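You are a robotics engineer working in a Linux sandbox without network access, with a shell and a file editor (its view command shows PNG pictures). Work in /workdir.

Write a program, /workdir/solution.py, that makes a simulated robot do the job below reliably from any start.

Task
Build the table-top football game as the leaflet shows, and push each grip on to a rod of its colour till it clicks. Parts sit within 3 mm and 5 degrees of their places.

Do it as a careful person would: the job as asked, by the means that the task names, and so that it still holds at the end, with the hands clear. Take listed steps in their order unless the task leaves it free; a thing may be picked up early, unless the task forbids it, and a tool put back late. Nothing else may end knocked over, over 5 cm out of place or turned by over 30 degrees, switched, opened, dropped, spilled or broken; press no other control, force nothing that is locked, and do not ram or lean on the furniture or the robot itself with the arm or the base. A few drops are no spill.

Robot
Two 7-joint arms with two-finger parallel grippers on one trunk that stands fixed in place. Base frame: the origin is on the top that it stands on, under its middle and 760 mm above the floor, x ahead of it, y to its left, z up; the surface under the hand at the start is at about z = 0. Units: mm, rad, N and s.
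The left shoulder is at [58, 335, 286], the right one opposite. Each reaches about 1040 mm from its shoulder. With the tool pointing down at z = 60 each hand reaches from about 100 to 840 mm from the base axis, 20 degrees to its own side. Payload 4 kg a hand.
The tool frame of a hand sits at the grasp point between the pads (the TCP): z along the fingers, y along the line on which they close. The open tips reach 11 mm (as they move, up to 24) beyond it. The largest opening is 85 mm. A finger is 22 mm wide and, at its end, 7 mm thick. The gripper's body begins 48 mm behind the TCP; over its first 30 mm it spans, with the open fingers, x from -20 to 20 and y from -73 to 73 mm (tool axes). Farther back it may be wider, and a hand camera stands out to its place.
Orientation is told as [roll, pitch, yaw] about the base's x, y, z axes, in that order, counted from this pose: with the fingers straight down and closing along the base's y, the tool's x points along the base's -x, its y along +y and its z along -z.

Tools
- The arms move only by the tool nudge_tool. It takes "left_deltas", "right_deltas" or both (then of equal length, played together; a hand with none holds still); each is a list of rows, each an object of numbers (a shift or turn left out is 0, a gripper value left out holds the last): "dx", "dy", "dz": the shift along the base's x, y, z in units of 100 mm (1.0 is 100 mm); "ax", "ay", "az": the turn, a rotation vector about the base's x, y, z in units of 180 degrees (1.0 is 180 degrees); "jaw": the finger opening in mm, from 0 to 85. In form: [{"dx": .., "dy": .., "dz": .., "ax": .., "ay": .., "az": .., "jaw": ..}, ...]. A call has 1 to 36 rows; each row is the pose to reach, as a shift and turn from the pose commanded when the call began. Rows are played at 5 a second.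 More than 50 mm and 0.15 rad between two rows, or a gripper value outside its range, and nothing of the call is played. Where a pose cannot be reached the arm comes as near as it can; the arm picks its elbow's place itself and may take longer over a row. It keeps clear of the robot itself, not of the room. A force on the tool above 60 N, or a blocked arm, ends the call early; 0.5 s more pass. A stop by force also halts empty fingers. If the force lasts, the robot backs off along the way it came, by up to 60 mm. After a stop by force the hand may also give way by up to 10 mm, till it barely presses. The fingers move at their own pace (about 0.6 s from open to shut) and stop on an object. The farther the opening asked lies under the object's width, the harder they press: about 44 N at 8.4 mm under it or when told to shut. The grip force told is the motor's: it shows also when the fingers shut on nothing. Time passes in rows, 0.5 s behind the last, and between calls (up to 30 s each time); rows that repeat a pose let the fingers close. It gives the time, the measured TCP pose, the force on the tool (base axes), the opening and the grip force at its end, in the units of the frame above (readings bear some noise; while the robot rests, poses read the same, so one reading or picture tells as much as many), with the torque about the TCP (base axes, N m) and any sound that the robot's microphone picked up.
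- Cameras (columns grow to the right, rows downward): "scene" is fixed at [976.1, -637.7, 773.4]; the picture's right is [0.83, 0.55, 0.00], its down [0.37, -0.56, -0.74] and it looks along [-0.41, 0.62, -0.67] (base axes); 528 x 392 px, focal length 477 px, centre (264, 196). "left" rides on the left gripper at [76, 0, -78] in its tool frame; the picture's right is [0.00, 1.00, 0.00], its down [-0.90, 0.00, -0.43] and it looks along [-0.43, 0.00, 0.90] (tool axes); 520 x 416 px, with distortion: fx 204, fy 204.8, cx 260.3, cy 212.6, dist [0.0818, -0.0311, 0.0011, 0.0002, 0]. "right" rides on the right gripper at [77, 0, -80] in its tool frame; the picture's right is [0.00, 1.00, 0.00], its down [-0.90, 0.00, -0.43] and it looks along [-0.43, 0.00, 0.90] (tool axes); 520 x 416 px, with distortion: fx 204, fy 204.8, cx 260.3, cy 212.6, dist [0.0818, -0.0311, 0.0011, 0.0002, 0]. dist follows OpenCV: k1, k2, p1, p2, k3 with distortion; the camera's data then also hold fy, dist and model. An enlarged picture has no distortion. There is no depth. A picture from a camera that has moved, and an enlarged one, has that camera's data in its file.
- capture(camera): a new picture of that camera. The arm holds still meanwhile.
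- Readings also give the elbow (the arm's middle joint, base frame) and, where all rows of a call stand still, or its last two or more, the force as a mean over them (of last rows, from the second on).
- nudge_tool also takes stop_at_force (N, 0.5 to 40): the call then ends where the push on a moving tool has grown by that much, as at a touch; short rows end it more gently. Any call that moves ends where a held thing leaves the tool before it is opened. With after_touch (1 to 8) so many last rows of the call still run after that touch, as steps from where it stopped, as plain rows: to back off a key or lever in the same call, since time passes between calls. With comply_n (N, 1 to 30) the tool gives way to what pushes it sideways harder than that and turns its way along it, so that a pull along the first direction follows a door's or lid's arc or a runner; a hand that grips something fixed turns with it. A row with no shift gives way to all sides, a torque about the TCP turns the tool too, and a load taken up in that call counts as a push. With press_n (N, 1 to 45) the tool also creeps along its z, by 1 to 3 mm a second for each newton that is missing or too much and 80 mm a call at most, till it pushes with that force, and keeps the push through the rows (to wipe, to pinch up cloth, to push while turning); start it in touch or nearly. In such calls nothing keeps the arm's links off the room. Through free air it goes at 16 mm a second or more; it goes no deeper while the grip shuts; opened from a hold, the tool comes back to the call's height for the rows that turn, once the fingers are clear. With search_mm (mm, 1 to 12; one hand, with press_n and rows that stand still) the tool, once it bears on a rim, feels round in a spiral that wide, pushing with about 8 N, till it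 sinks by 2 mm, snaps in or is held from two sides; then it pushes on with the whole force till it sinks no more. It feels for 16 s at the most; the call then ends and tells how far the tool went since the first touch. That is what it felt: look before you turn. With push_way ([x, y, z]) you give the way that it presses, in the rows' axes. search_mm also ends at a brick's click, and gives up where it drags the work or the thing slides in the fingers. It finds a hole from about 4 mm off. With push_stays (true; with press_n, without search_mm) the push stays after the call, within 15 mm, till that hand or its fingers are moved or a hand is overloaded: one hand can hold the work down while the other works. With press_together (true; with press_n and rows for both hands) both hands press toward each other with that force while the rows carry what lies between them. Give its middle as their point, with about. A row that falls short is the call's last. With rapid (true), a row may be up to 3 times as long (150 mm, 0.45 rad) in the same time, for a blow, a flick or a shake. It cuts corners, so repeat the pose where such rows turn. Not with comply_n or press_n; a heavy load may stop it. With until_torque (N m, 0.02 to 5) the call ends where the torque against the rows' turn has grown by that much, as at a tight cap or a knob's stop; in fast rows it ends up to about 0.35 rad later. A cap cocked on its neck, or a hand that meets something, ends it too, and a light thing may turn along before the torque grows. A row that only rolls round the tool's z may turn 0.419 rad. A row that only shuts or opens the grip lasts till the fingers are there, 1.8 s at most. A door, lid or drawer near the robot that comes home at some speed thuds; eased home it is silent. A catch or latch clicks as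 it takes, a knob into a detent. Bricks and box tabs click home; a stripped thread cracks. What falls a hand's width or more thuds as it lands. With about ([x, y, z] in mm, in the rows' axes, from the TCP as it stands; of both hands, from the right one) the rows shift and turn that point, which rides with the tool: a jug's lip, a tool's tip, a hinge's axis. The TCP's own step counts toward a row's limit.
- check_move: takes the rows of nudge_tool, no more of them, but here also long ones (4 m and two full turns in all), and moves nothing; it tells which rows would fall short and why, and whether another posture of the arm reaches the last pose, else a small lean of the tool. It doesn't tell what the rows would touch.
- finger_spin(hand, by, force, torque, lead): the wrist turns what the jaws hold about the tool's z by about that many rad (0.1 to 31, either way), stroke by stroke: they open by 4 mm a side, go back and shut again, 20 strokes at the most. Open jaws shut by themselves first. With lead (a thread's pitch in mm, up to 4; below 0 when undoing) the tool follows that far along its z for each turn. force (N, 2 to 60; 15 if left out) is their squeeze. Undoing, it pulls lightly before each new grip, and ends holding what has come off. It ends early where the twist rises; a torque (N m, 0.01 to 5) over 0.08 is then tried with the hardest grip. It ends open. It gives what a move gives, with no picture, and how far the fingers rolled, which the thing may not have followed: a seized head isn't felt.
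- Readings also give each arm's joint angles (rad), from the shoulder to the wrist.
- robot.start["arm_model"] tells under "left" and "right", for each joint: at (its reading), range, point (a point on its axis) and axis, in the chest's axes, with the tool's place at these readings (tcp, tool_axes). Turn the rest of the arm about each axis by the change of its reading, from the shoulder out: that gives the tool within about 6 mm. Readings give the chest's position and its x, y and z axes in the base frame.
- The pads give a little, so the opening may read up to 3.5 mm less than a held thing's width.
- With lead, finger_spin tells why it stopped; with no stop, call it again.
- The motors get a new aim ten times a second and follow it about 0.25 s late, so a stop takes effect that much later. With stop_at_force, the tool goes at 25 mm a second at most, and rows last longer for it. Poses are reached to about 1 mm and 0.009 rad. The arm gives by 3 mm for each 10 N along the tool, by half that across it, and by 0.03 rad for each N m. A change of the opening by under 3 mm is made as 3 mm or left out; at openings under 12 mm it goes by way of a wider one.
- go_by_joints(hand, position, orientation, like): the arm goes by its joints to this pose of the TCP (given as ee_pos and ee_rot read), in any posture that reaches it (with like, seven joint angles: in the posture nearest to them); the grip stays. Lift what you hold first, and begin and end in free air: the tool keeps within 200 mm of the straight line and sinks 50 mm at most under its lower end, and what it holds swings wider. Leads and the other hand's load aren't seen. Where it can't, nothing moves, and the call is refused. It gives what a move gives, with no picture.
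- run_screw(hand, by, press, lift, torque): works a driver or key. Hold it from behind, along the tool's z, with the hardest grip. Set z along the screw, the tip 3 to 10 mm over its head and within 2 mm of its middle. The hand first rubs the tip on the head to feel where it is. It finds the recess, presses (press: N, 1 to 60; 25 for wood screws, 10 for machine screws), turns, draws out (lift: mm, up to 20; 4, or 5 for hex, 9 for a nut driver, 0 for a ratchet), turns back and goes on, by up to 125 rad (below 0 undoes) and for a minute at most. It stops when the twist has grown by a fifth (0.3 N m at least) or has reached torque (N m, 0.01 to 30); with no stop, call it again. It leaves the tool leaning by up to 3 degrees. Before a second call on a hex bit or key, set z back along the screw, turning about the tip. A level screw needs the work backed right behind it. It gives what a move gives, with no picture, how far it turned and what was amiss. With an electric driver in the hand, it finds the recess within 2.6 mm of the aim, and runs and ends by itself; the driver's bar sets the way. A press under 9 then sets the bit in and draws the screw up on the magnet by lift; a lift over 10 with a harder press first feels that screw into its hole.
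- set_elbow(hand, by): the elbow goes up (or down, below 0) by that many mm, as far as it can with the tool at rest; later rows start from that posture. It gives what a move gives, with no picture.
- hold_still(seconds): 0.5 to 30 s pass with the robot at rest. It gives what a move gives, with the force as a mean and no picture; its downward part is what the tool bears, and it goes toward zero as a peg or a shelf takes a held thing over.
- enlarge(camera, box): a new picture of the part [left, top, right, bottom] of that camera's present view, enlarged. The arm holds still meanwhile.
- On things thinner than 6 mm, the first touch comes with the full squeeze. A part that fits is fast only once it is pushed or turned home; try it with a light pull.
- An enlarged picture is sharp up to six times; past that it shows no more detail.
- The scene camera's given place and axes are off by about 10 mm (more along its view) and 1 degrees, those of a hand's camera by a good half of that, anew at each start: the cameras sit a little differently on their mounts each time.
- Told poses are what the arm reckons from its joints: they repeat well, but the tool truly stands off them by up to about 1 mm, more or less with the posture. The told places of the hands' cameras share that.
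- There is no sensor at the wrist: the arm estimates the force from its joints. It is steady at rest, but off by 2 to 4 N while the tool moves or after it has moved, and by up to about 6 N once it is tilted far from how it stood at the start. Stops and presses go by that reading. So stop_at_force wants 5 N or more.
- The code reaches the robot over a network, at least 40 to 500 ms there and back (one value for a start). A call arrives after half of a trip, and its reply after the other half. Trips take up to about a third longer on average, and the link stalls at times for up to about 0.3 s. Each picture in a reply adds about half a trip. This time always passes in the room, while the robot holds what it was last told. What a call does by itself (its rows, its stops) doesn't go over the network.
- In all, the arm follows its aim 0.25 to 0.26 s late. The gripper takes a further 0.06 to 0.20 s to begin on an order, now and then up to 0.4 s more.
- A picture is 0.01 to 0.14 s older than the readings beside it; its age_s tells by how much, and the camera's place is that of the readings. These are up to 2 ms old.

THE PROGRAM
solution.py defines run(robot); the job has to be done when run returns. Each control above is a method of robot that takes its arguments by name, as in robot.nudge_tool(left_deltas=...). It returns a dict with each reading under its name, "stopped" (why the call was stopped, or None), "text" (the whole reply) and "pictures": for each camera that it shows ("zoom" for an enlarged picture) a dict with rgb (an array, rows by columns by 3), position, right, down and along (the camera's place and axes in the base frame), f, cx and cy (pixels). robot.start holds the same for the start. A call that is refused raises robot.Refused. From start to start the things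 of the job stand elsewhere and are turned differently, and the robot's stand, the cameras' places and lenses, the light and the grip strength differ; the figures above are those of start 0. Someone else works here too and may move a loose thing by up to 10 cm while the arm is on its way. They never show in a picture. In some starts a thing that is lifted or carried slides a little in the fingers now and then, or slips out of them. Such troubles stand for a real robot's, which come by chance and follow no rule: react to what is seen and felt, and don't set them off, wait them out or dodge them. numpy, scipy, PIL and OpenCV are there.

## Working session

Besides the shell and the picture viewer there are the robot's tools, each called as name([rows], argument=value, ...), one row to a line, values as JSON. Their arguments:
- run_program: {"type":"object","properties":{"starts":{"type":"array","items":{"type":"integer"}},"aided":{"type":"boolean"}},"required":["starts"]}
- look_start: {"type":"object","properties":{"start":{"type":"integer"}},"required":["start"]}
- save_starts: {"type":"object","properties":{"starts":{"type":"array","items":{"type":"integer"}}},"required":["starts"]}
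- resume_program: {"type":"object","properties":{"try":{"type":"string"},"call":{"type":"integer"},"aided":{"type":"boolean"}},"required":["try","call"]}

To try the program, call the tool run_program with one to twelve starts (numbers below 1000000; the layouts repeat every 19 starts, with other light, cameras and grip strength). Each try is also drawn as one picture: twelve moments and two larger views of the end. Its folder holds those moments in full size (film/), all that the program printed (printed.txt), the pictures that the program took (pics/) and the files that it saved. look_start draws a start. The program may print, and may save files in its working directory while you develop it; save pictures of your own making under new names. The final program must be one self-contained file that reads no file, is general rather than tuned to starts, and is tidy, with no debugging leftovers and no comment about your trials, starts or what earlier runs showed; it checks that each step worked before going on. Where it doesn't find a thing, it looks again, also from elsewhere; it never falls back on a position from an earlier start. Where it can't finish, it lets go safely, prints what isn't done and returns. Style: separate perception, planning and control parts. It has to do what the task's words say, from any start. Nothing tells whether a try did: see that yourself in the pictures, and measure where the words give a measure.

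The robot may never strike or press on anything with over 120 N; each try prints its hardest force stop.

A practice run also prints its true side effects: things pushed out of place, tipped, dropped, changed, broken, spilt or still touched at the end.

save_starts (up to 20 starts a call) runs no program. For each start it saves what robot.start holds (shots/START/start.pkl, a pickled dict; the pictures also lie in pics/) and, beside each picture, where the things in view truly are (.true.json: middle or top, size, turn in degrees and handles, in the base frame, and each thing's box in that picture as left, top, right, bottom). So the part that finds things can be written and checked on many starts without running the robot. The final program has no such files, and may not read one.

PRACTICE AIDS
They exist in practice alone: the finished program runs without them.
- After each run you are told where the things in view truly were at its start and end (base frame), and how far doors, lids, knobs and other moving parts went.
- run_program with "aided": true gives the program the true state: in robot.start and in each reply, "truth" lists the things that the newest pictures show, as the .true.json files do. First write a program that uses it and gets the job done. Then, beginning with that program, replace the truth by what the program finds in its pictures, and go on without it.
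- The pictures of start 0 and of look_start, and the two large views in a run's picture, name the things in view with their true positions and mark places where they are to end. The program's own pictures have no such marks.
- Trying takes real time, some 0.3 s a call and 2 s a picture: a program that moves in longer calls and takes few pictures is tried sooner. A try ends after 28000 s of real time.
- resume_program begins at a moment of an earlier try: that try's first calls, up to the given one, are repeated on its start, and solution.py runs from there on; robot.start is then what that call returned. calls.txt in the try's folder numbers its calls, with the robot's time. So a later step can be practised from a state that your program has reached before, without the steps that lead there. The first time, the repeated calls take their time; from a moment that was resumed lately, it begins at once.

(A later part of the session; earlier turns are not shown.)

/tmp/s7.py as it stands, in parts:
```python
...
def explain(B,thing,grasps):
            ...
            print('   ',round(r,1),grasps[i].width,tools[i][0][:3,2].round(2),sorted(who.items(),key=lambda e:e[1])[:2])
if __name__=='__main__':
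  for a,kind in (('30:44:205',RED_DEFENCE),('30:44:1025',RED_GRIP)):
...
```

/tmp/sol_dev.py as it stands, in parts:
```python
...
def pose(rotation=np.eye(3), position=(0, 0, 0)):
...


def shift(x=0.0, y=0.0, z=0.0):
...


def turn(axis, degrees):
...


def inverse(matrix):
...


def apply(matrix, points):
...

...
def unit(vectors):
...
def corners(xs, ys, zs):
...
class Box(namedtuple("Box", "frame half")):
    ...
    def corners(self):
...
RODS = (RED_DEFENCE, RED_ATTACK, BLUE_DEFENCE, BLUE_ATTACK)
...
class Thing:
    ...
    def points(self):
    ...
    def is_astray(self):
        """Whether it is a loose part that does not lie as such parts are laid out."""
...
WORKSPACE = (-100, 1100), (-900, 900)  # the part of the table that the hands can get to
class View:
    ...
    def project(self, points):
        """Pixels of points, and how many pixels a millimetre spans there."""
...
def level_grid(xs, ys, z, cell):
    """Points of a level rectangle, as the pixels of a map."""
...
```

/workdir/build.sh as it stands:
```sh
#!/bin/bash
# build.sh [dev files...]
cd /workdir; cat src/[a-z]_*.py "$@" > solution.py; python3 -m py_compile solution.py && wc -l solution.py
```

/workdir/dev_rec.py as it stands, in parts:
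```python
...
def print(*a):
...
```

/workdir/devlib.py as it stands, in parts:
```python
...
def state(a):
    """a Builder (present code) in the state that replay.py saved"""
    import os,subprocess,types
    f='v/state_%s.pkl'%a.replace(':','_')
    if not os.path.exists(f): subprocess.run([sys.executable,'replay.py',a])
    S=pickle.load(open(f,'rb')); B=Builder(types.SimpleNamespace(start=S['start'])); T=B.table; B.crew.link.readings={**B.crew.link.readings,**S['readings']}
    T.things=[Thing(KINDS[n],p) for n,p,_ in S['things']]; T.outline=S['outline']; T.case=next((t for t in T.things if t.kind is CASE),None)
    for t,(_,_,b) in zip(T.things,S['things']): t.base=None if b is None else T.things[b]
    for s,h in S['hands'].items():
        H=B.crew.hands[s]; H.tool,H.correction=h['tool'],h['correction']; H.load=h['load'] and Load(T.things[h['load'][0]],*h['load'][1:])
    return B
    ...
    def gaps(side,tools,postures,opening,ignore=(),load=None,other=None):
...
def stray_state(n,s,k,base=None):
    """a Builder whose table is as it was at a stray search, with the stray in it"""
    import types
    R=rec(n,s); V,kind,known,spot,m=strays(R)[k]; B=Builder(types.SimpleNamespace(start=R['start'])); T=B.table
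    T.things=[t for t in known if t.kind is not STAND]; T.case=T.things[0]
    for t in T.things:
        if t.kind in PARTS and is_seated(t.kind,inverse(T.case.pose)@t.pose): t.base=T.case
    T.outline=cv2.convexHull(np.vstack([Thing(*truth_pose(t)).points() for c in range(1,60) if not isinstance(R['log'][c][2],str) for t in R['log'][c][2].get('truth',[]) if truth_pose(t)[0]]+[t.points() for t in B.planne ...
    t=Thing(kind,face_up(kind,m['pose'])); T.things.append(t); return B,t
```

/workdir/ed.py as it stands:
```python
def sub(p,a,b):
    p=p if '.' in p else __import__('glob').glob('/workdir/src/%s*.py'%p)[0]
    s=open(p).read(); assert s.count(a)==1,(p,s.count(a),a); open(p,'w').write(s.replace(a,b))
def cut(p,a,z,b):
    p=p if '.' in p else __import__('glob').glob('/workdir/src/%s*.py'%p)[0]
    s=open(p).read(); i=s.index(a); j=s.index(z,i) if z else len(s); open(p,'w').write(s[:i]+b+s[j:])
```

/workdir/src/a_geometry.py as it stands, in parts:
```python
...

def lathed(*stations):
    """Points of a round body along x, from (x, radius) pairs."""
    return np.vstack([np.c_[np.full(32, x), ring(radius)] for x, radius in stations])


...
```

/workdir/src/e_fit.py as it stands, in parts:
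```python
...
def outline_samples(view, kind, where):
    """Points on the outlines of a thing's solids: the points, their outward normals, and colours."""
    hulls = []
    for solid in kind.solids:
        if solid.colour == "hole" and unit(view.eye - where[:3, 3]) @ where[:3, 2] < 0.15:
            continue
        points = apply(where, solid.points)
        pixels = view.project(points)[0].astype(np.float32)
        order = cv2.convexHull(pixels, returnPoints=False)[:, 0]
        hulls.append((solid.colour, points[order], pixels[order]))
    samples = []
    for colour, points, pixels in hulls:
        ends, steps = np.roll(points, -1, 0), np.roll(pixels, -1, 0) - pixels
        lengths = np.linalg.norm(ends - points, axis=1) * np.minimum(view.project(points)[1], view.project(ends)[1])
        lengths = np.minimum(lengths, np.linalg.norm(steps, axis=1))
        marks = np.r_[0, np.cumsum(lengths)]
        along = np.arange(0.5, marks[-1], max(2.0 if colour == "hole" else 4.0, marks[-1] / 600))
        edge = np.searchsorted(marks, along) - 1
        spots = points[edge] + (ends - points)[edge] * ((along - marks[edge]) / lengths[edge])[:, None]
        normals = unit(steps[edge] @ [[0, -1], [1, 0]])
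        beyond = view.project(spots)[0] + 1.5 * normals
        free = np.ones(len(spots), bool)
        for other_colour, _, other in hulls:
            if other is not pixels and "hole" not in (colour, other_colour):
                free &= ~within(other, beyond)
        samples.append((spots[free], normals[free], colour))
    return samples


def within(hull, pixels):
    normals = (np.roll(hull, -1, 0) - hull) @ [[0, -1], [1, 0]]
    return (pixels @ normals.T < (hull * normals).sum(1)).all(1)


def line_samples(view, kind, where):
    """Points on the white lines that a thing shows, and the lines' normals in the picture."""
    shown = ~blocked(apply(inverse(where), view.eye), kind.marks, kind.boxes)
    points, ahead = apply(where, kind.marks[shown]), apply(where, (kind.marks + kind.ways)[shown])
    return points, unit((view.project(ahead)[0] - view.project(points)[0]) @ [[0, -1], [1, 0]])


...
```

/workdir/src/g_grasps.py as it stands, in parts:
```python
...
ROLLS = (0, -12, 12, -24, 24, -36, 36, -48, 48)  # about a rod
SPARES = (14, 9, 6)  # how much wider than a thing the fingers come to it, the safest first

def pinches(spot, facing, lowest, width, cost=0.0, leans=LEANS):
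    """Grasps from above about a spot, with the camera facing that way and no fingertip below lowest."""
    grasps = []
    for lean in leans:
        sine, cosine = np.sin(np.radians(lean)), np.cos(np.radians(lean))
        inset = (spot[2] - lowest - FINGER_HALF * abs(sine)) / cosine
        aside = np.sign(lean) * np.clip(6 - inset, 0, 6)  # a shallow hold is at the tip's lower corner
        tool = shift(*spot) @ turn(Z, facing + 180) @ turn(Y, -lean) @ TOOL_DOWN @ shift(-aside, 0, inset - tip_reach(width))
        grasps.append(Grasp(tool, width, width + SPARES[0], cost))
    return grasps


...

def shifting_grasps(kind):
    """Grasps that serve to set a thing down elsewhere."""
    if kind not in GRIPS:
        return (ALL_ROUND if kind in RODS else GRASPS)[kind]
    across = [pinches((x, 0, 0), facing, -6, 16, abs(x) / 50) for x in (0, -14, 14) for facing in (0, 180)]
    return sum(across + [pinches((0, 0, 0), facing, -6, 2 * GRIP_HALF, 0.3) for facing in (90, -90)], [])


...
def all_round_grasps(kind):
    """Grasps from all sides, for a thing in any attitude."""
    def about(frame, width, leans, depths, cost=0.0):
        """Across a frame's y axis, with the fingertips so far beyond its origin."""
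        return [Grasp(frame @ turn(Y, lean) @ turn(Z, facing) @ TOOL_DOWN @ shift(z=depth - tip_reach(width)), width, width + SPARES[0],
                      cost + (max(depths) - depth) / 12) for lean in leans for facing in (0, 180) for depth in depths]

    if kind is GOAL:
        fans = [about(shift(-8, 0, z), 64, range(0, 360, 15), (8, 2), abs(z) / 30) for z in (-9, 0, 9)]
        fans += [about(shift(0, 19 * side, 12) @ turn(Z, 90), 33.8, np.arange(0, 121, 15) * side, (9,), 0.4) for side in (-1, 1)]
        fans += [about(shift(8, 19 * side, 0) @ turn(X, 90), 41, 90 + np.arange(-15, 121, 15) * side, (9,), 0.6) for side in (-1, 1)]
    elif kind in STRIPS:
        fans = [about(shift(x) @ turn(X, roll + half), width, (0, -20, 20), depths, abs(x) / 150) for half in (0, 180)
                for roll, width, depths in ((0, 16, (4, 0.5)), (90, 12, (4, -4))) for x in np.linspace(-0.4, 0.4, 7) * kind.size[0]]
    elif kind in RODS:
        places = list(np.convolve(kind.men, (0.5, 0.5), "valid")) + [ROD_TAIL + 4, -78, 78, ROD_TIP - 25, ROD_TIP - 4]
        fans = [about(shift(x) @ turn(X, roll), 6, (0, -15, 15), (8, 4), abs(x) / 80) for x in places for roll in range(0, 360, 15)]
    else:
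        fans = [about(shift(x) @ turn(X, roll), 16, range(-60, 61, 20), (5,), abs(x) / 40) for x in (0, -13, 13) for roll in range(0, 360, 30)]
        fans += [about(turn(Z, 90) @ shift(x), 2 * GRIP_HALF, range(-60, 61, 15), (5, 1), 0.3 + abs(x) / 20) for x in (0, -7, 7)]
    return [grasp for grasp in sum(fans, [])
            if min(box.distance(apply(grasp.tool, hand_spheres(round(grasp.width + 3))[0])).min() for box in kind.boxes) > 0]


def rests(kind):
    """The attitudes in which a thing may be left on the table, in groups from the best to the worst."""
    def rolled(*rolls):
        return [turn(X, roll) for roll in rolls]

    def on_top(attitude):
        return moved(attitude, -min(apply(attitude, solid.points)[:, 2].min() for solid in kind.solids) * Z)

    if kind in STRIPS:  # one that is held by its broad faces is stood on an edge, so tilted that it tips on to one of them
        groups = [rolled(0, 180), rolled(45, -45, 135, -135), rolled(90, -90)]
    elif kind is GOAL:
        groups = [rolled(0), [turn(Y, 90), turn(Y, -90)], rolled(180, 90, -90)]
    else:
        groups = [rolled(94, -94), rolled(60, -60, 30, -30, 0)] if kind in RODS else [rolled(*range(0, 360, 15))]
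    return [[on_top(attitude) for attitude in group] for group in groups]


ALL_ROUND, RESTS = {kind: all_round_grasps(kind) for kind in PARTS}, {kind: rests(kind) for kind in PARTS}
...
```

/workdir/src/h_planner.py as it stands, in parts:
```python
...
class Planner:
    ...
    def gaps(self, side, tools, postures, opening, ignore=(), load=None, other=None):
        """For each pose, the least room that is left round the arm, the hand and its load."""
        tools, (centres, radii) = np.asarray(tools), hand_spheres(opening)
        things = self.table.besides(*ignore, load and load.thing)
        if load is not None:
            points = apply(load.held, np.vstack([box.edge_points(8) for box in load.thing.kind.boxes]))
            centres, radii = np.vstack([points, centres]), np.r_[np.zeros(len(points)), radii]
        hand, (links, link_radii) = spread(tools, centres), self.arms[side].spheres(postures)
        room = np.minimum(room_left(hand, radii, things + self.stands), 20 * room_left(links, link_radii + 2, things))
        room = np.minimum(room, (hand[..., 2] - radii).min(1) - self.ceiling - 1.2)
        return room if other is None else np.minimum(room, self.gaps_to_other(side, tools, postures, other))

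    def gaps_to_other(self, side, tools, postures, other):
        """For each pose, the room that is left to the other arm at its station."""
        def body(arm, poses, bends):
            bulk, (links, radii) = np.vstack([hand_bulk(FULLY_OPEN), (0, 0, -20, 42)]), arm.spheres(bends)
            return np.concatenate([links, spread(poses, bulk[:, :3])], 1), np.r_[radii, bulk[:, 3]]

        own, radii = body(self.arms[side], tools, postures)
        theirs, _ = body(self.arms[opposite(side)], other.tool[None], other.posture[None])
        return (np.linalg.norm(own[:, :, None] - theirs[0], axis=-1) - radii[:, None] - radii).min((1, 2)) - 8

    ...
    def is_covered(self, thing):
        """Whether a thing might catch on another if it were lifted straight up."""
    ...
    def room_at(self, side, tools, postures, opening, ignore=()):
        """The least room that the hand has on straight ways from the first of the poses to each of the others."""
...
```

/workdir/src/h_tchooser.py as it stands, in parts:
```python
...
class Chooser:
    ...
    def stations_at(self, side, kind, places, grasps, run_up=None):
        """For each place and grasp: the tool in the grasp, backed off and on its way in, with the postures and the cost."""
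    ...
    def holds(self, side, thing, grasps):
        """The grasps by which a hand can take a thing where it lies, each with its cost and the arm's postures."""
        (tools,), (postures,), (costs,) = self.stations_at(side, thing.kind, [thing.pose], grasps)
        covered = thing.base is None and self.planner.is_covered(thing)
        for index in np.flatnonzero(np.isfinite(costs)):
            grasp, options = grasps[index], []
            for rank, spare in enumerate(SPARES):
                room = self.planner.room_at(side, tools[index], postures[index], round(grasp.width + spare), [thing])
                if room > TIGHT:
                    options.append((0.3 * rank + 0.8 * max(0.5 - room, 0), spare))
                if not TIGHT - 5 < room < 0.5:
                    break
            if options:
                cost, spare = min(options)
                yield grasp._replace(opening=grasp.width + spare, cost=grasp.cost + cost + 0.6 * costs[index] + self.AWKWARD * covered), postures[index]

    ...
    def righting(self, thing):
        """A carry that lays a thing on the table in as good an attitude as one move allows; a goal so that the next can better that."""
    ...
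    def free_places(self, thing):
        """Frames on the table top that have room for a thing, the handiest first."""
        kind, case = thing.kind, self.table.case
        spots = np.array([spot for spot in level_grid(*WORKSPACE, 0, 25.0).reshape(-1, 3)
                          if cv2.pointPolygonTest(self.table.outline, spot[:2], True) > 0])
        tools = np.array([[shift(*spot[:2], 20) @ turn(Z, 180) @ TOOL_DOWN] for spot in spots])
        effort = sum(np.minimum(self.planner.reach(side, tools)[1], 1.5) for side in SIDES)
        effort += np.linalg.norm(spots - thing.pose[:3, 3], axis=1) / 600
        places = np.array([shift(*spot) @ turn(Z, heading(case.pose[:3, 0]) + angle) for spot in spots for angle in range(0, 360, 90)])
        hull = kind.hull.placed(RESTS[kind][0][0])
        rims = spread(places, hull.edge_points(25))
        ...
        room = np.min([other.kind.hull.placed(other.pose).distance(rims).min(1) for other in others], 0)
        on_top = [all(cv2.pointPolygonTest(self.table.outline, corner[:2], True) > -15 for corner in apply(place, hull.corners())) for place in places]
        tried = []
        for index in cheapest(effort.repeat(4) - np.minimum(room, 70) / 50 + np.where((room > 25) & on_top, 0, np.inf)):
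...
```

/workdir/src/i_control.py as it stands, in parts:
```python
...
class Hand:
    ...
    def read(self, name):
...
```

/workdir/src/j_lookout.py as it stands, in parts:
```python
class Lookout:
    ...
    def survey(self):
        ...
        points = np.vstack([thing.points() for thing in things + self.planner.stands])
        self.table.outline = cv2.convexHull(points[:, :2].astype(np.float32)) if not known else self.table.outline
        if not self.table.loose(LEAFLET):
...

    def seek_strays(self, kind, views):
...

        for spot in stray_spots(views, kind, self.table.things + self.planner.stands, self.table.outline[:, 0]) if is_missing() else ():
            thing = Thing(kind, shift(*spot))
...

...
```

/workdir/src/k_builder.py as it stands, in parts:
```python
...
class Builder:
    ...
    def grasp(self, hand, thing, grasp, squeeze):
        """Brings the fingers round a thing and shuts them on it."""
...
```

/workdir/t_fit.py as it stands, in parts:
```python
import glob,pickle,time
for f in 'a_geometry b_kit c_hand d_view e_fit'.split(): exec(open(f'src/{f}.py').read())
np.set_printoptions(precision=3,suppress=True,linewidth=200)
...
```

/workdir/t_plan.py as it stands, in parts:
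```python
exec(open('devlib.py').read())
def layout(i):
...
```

```bash
cd /workdir && export OMP_NUM_THREADS=1 && python3 - <<'E'
exec(open('ed.py').read())
sub('g_grasps','''        fans = [about(shift(x) @ turn(X, roll), 16, range(-60, 61, 20), (5,), abs(x) / 40) for x in (0, -13, 13) for roll in range(0, 360, 30)]''',
'''        fans = [about(shift(x) @ turn(X, roll), 16, range(-90, 91, 18), (5,), abs(x) / 40) for x in (0, -13, 13) for roll in range(0, 360, 30)]''')
sub('g_grasps','''    else:
        groups = [rolled(94, -94), rolled(60, -60, 30, -30, 0)] if kind in RODS else [rolled(*range(0, 360, 15))]
''','''    elif kind in RODS:
        groups = [rolled(94, -94), rolled(60, -60, 30, -30, 0)]
    else:  # a grip that is held from one end is stood on the other, so tilted that it tips over
        groups = [[turn(Y, tip) @ spun for tip in tips for spun in rolled(*range(0, 360, 30))] for tips in ([0], (25, -25), (50, -50))]
''')
sub('h_planner','''        room = np.minimum(room, (hand[..., 2] - radii).min(1) - self.ceiling - 1.2)
''','''        room = np.min([room, (hand[..., 2] - radii).min(1) - self.ceiling - 1.2,
                       self.room_beside_table(hand, radii), self.room_beside_table(links, link_radii)], 0)
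''')
sub('h_planner','''    def gaps_to_other(''','''    def room_beside_table(self, centres, radii):
        """For each row of spheres, how far they keep from the space beside the table, where the back of a chair may be."""
        if self.table.outline is None:
            return np.full(len(centres), np.inf)
        return (np.maximum(130 - beyond(self.table.outline, centres[..., :2]), centres[..., 2] - 150) - radii).min(1)

    def gaps_to_other(''')
sub('a_geometry','''def lathed(''','''def beyond(outline, points):
    """How far points of a plane lie outside of a convex outline; below 0 within it."""
    normals = unit((np.roll(outline, -1, 0) - outline) @ [[0, -1], [1, 0]])
    return (points @ normals.T - (outline * normals).sum(1)).max(-1)


def lathed(''')
sub('e_fit','''        beyond = view.project(spots)[0] + 1.5 * normals''','''        outside = view.project(spots)[0] + 1.5 * normals''')
sub('e_fit','''free &= ~within(other, beyond)''','''free &= beyond(other, outside) >= 0''')
cut('e_fit','def within(','def line_samples','')
sub('j_lookout','''cv2.convexHull(points[:, :2].astype(np.float32)) if''','''cv2.convexHull(points[:, :2].astype(np.float32))[:, 0] if''')
sub('j_lookout','self.table.outline[:, 0])','self.table.outline)')
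sub('h_tchooser','''        spots = np.array([spot for spot in level_grid(*WORKSPACE, 0, 25.0).reshape(-1, 3)
                          if cv2.pointPolygonTest(self.table.outline, spot[:2], True) > 0])
''','''        spots = level_grid(*WORKSPACE, 0, 25.0).reshape(-1, 3)
        spots = spots[beyond(self.table.outline, spots[:, :2]) < 0]
''')
sub('h_tchooser','''        on_top = [all(cv2.pointPolygonTest(self.table.outline, corner[:2], True) > -15 for corner in apply(place, hull.corners())) for place in places]
''','''        on_top = beyond(self.table.outline, rims[..., :2]).max(1) < 15
''')
sub('devlib.py','''[:,:2].astype(np.float32))
    t=Thing''','''[:,:2].astype(np.float32))[:,0]
    t=Thing''')
sub('devlib.py',"T.outline=S['outline'];","T.outline=None if S['outline'] is None else S['outline'].reshape(-1,2);")
E
grep -n "within(\|outline" src/*.py t_plan.py replay.py | grep -v '"""' | cut -c1-170; grep -n "beyond\b" src/*.py | grep -v '"""\|#' | cut -c1-150
```

```text
src/a_geometry.py:109:def beyond(outline, points):
src/a_geometry.py:111:    normals = unit((np.roll(outline, -1, 0) - outline) @ [[0, -1], [1, 0]])
src/a_geometry.py:112:    return (points @ normals.T - (outline * normals).sum(1)).max(-1)
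src/b_kit.py:5:Solid = namedtuple("Solid", "colour points")  # a convex piece whose outline can be seen
src/b_kit.py:160:        self.outline = None  # of an area that is known to be table top
src/e_fit.py:27:def outline_samples(view, kind, where):
src/e_fit.py:80:        glare = 0.1 * (reach < 1) * (strength > 0.12)  # close to the outline, a clear edge will do without the colour
src/e_fit.py:94:        groups = outline_samples(view, kind, where)
src/e_fit.py:139:    The boxes in cover hide what lies behind them. Of the result, seen is the share of the outline that
src/h_planner.py:64:        if self.table.outline is None:
src/h_planner.py:66:        return (np.maximum(130 - beyond(self.table.outline, centres[..., :2]), centres[..., 2] - 150) - radii).min(1)
src/h_planner.py:117:    def swing_within(self, side, start, goal, opening, other):
src/h_tchooser.py:165:        spots = spots[beyond(self.table.outline, spots[:, :2]) < 0]
src/h_tchooser.py:174:        on_top = beyond(self.table.outline, rims[..., :2]).max(1) < 15
src/i_control.py:165:            before, hops, after = self.planner.swing_within(side, start, goal, hand.opening(), other) or ([], None, [])
src/j_lookout.py:81:        self.table.outline = cv2.convexHull(points[:, :2].astype(np.float32))[:, 0] if not known else self.table.outline
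src/j_lookout.py:95:        for spot in stray_spots(views, kind, self.table.things + self.planner.stands, self.table.outline) if is_missing() else ():
t_plan.py:11:    tb=Table(); tb.things=L; tb.case=C; tb.outline=cv2.convexHull(np.vstack([t.points()[:,:2] for t in L]+[[(0,-335),(0,335)]]).astype(np.float32)); return t
replay.py:21:    return dict(things=[(t.kind.name,t.pose,ix.get(id(t.base))) for t in T.things],outline=T.outline,start=B.crew.link.robot.start,readings={k:v for k,v in B
src/a_geometry.py:109:def beyond(outline, points):
src/e_fit.py:51:                free &= beyond(other, outside) >= 0
src/h_planner.py:66:        return (np.maximum(130 - beyond(self.table.outline, centres[..., :2]), centres[..., 2] - 150) - radii).min(1)
src/h_tchooser.py:165:        spots = spots[beyond(self.table.outline, spots[:, :2]) < 0]
src/h_tchooser.py:174:        on_top = beyond(self.table.outline, rims[..., :2]).max(1) < 15
```

```bash
cd /workdir && export OMP_NUM_THREADS=1 && sed -i 's/\.astype(np.float32)); return t/.astype(np.float32))[:,0]; return t/' t_plan.py && cat > /tmp/a5.py <<'E'
exec(open('/tmp/s7.py').read().replace("__name__=='__main__'","0"))
for n,s,k in ((32,39,937),(32,44,1041),(32,47,358),(32,47,388),(30,44,1025)):
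    B,t=stray_state(n,s,k); P,C=B.planner,B.chooser; t0=time.time(); print(k,t.pose[:3,3],t.pose[:3,0],t.is_astray(),B.planner.is_covered(t))
    try: c=C.righting(t); print('  ',c.side,round(c.cost,1),c.grasp.width,'tool',(t.pose@c.grasp.tool)[:3,2],(c.goal@c.grasp.tool)[:3,2],'to',c.goal[:3,3],c.goal[2,:3],round(time.time()-t0))
    except Trouble as e: print(e); explain(B,t,ALL_ROUND[t.kind])
E
python3 /tmp/a5.py
```

```text
937 [618.96   0.5   22.63] [ 0.03 -0.03  1.  ] True False
   right 3.1 16 tool [ 0.18  0.25 -0.95] [-0.    0.73 -0.68] to [ 600.   -125.     16.07] [ 0.42 -0.91 -0.  ] 7
1041 [460.9   20.23  19.71] [-0.01 -0.    1.  ] True False
no hand can get the blue grip from where it lies
left reachable 72 holds 0
    -2.3 16 [ 0.29  0.13 -0.95] [('blue attack rod', np.float64(-2.3)), ('side rail', np.float64(-1.9))]
    -2.3 16 [ 0.29  0.13 -0.95] [('blue attack rod', np.float64(-2.3)), ('side rail', np.float64(-1.9))]
    -2.8 16 [ 0.54  0.24 -0.8 ] [('blue attack rod', np.float64(-2.8)), ('side rail', np.float64(-1.7))]
right reachable 78 holds 0
    -2.3 16 [ 0.29  0.13 -0.95] [('blue attack rod', np.float64(-2.3)), ('side rail', np.float64(-1.9))]
    -2.3 16 [ 0.29  0.13 -0.95] [('blue attack rod', np.float64(-2.3)), ('side rail', np.float64(-1.9))]
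    -2.8 16 [ 0.54  0.24 -0.8 ] [('blue attack rod', np.float64(-2.8)), ('side rail', np.float64(-1.7))]
358 [341.41 231.11  23.26] [ 0.33 -0.1  -0.94] True False
   left 3.3 64 tool [-0.61  0.18 -0.77] [-0.5  -0.   -0.87] to [375.  425.   20.5] [ 0.  0. -1.] 24
388 [349.88 425.61  19.8 ] [ 0.01 -1.   -0.  ] True False
   left 0.6 64 tool [ 0.  0. -1.] [-0. -0. -1.] to [650.  150.   20.5] [ 0.  0. -1.] 16
1025 [471.9  139.37   8.43] [-0.3   0.95  0.01] False True
   right 5.6 40.0 tool [ 0.48  0.16 -0.87] [-0.  0. -1.] to [ 425.   -150.      8.38] [0.   0.5  0.87] 2
```

```bash
cd /workdir && export OMP_NUM_THREADS=1 && grep -n "SPARES" src/*.py | cut -c1-150 && python3 - <<'E'
exec(open('ed.py').read())
sub('g_grasps','''SPARES = (14, 9, 6)  # how much wider than a thing the fingers come to it, the safest first''','''SPARES = {14: 0.0, 9: 0.3, 6: 0.6, 3: 3.0}  # how much wider than a thing the fingers may come to it, and at what cost''')
s=open('src/g_grasps.py').read().replace('SPARES[0]','max(SPARES)'); open('src/g_grasps.py','w').write(s)
sub('h_tchooser','for rank, spare in enumerate(SPARES):','for spare, risk in SPARES.items():')
sub('h_tchooser','(0.3 * rank + 0.8','(risk + 0.8')
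E
python3 /tmp/a5.py
```

```text
src/g_grasps.py:6:SPARES = (14, 9, 6)  # how much wider than a thing the fingers come to it, the safest first
src/g_grasps.py:17:        grasps.append(Grasp(tool, width, width + SPARES[0], cost))
src/g_grasps.py:68:        return [Grasp(frame @ turn(Y, lean) @ turn(Z, facing) @ TOOL_DOWN @ shift(z=depth - tip_reach(width)), width, width + SPARE
src/h_tchooser.py:28:            for rank, spare in enumerate(SPARES):
937 [618.96   0.5   22.63] [ 0.03 -0.03  1.  ] True False
   right 3.1 16 tool [ 0.18  0.25 -0.95] [-0.    0.73 -0.68] to [ 600.   -125.     16.07] [ 0.42 -0.91 -0.  ] 9
1041 [460.9   20.23  19.71] [-0.01 -0.    1.  ] True False
no hand can get the blue grip from where it lies
left reachable 72 holds 0
    -2.3 16 [ 0.29  0.13 -0.95] [('blue attack rod', np.float64(-2.3)), ('side rail', np.float64(-1.9))]
    -2.3 16 [ 0.29  0.13 -0.95] [('blue attack rod', np.float64(-2.3)), ('side rail', np.float64(-1.9))]
    -2.8 16 [ 0.54  0.24 -0.8 ] [('blue attack rod', np.float64(-2.8)), ('side rail', np.float64(-1.7))]
right reachable 78 holds 0
    -2.3 16 [ 0.29  0.13 -0.95] [('blue attack rod', np.float64(-2.3)), ('side rail', np.float64(-1.9))]
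    -2.3 16 [ 0.29  0.13 -0.95] [('blue attack rod', np.float64(-2.3)), ('side rail', np.float64(-1.9))]
    -2.8 16 [ 0.54  0.24 -0.8 ] [('blue attack rod', np.float64(-2.8)), ('side rail', np.float64(-1.7))]
358 [341.41 231.11  23.26] [ 0.33 -0.1  -0.94] True False
   left 3.3 64 tool [-0.61  0.18 -0.77] [-0.5  -0.   -0.87] to [375.  425.   20.5] [ 0.  0. -1.] 22
388 [349.88 425.61  19.8 ] [ 0.01 -1.   -0.  ] True False
   left 0.6 64 tool [ 0.  0. -1.] [-0. -0. -1.] to [650.  150.   20.5] [ 0.  0. -1.] 15
1025 [471.9  139.37   8.43] [-0.3   0.95  0.01] False True
   right 5.6 40.0 tool [ 0.48  0.16 -0.87] [-0.  0. -1.] to [ 425.   -150.      8.38] [0.   0.5  0.87] 2
```

```bash
cd /workdir && export OMP_NUM_THREADS=1 && python3 - <<'E'
exec(open('ed.py').read())
sub('g_grasps','''        fans += [about(turn(Z, 90) @ shift(x), 2''','''        fans += [about(turn(X, roll) @ shift(13 * end, 0, 6), 16, (72 * end, 90 * end), (5,), 0.5) for end in (-1, 1) for roll in range(0, 360, 15)]
        fans += [about(turn(Z, 90) @ shift(x), 2''')
E
sed -i 's/for n,s,k in .*/for n,s,k in ((32,39,937),(32,44,1041)):/' /tmp/a5.py; python3 /tmp/a5.py
```

```text
937 [618.96   0.5   22.63] [ 0.03 -0.03  1.  ] True False
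   right 3.1 16 tool [ 0.18  0.25 -0.95] [-0.    0.73 -0.68] to [ 600.   -125.     16.07] [ 0.42 -0.91 -0.  ] 10
1041 [460.9   20.23  19.71] [-0.01 -0.    1.  ] True False
no hand can get the blue grip from where it lies
left reachable 104 holds 0
    -2.3 16 [ 0.29  0.13 -0.95] [('blue attack rod', np.float64(-2.3)), ('side rail', np.float64(-1.9))]
    -2.3 16 [ 0.29  0.13 -0.95] [('blue attack rod', np.float64(-2.3)), ('side rail', np.float64(-1.9))]
    -2.3 16 [ 0.25  0.2  -0.95] [('blue attack rod', np.float64(-2.3)), ('side rail', np.float64(-0.8))]
right reachable 110 holds 0
    -2.3 16 [ 0.29  0.13 -0.95] [('blue attack rod', np.float64(-2.3)), ('side rail', np.float64(-1.9))]
    -2.3 16 [ 0.29  0.13 -0.95] [('blue attack rod', np.float64(-2.3)), ('side rail', np.float64(-1.9))]
    -2.3 16 [ 0.25  0.2  -0.95] [('blue attack rod', np.float64(-2.3)), ('side rail', np.float64(-0.8))]
```

```bash
cd /workdir && export OMP_NUM_THREADS=1 && cat > /tmp/a8.py <<'E'
exec(open('devlib.py').read())
B,t=stray_state(32,44,1041); P,C=B.planner,B.chooser; L=inverse(B.table.case.pose)
print('grip in case',apply(L,t.pose[:3,3]),[(o.kind.name,apply(L,o.pose[:3,3]).round()) for o in B.table.things if o.kind in RODS])
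G=ALL_ROUND[t.kind]; (tools,),(postures,),(costs,)=C.stations_at('left',t.kind,[t.pose],G); out=[]
for i in np.flatnonzero(np.isfinite(costs)):
    out.append(([round(float(P.room_at('left',tools[i],postures[i],16+s,[t])),1) for s in (14,9,6,3)],round(float(P.gaps('left',tools[i][:1],postures[i][:1],19,[t])[0]),1),(L@tools[i][0])[:3,1].round(2),(L@tools[i][0])[:3,2].round(2)))
for o in sorted(out,key=lambda o:-max(o[0]))[:8]: print(o)
E
python3 /tmp/a8.py
```

```text
grip in case [-10.66 106.42  19.99] [('red defence rod', array([-91.,   0.,  49.])), ('red attack rod', array([29., -0., 49.])), ('blue defence rod', array([91., -0., 49.])), ('blue attack rod', array([-30.,  -1.,  49.]))]
([-1.7, -2.5, -2.3, -2.2], -2.2, array([ 0.74,  0.67, -0.  ]), array([ 0.21, -0.24, -0.95]))
([-1.7, -2.5, -2.3, -2.2], -2.2, array([-0.74, -0.67,  0.  ]), array([ 0.21, -0.24, -0.95]))
([-2.3, -2.2, -2.4, -1.8], -1.8, array([ 0.67, -0.74,  0.01]), array([-0.22, -0.22, -0.95]))
([-2.3, -2.2, -2.4, -1.8], -1.8, array([-0.67,  0.74, -0.01]), array([-0.22, -0.22, -0.95]))
([-3.0, -3.2, -2.3, -2.2], -2.2, array([0.89, 0.46, 0.  ]), array([ 0.15, -0.28, -0.95]))
([-3.0, -3.2, -2.3, -2.2], -2.2, array([-0.89, -0.46, -0.  ]), array([ 0.15, -0.28, -0.95]))
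([-3.2, -2.3, -2.8, -3.0], -3.0, array([-0.89, -0.46, -0.  ]), array([ 0.27, -0.53, -0.8 ]))
([-3.2, -3.0, -3.2, -2.5], -2.5, array([-0.89, -0.46, -0.  ]), array([ 0.01, -0.01, -1.  ]))
```

```bash
cd /workdir && cp -r src bak/src_i && ./build.sh devtruth.py dev_rec.py && cat > chk.py <<'E'
"""summary of the troubles and the worst moments of a dev run"""
import glob,sys,re
for d in sorted(glob.glob('runs/%03d_*'%int(sys.argv[1]))):
    L=open(d+'/log.txt').read().split('\n')
    print(d[5:],L[-2],'| leans',[int(m.group(1)) for l in L for m in [re.search(r'took.*lean (\d+)',l)] if m and int(m.group(1))>30],'| takes',sum('took' in l for l in L))
    for l in L:
        if l.startswith('While') or 'REFUSED' in l or 'False' in l or ('stopped' in l and 'as much as was asked' not in l): print('    ',l[:150])
E
```

```text
2538 solution.py
```

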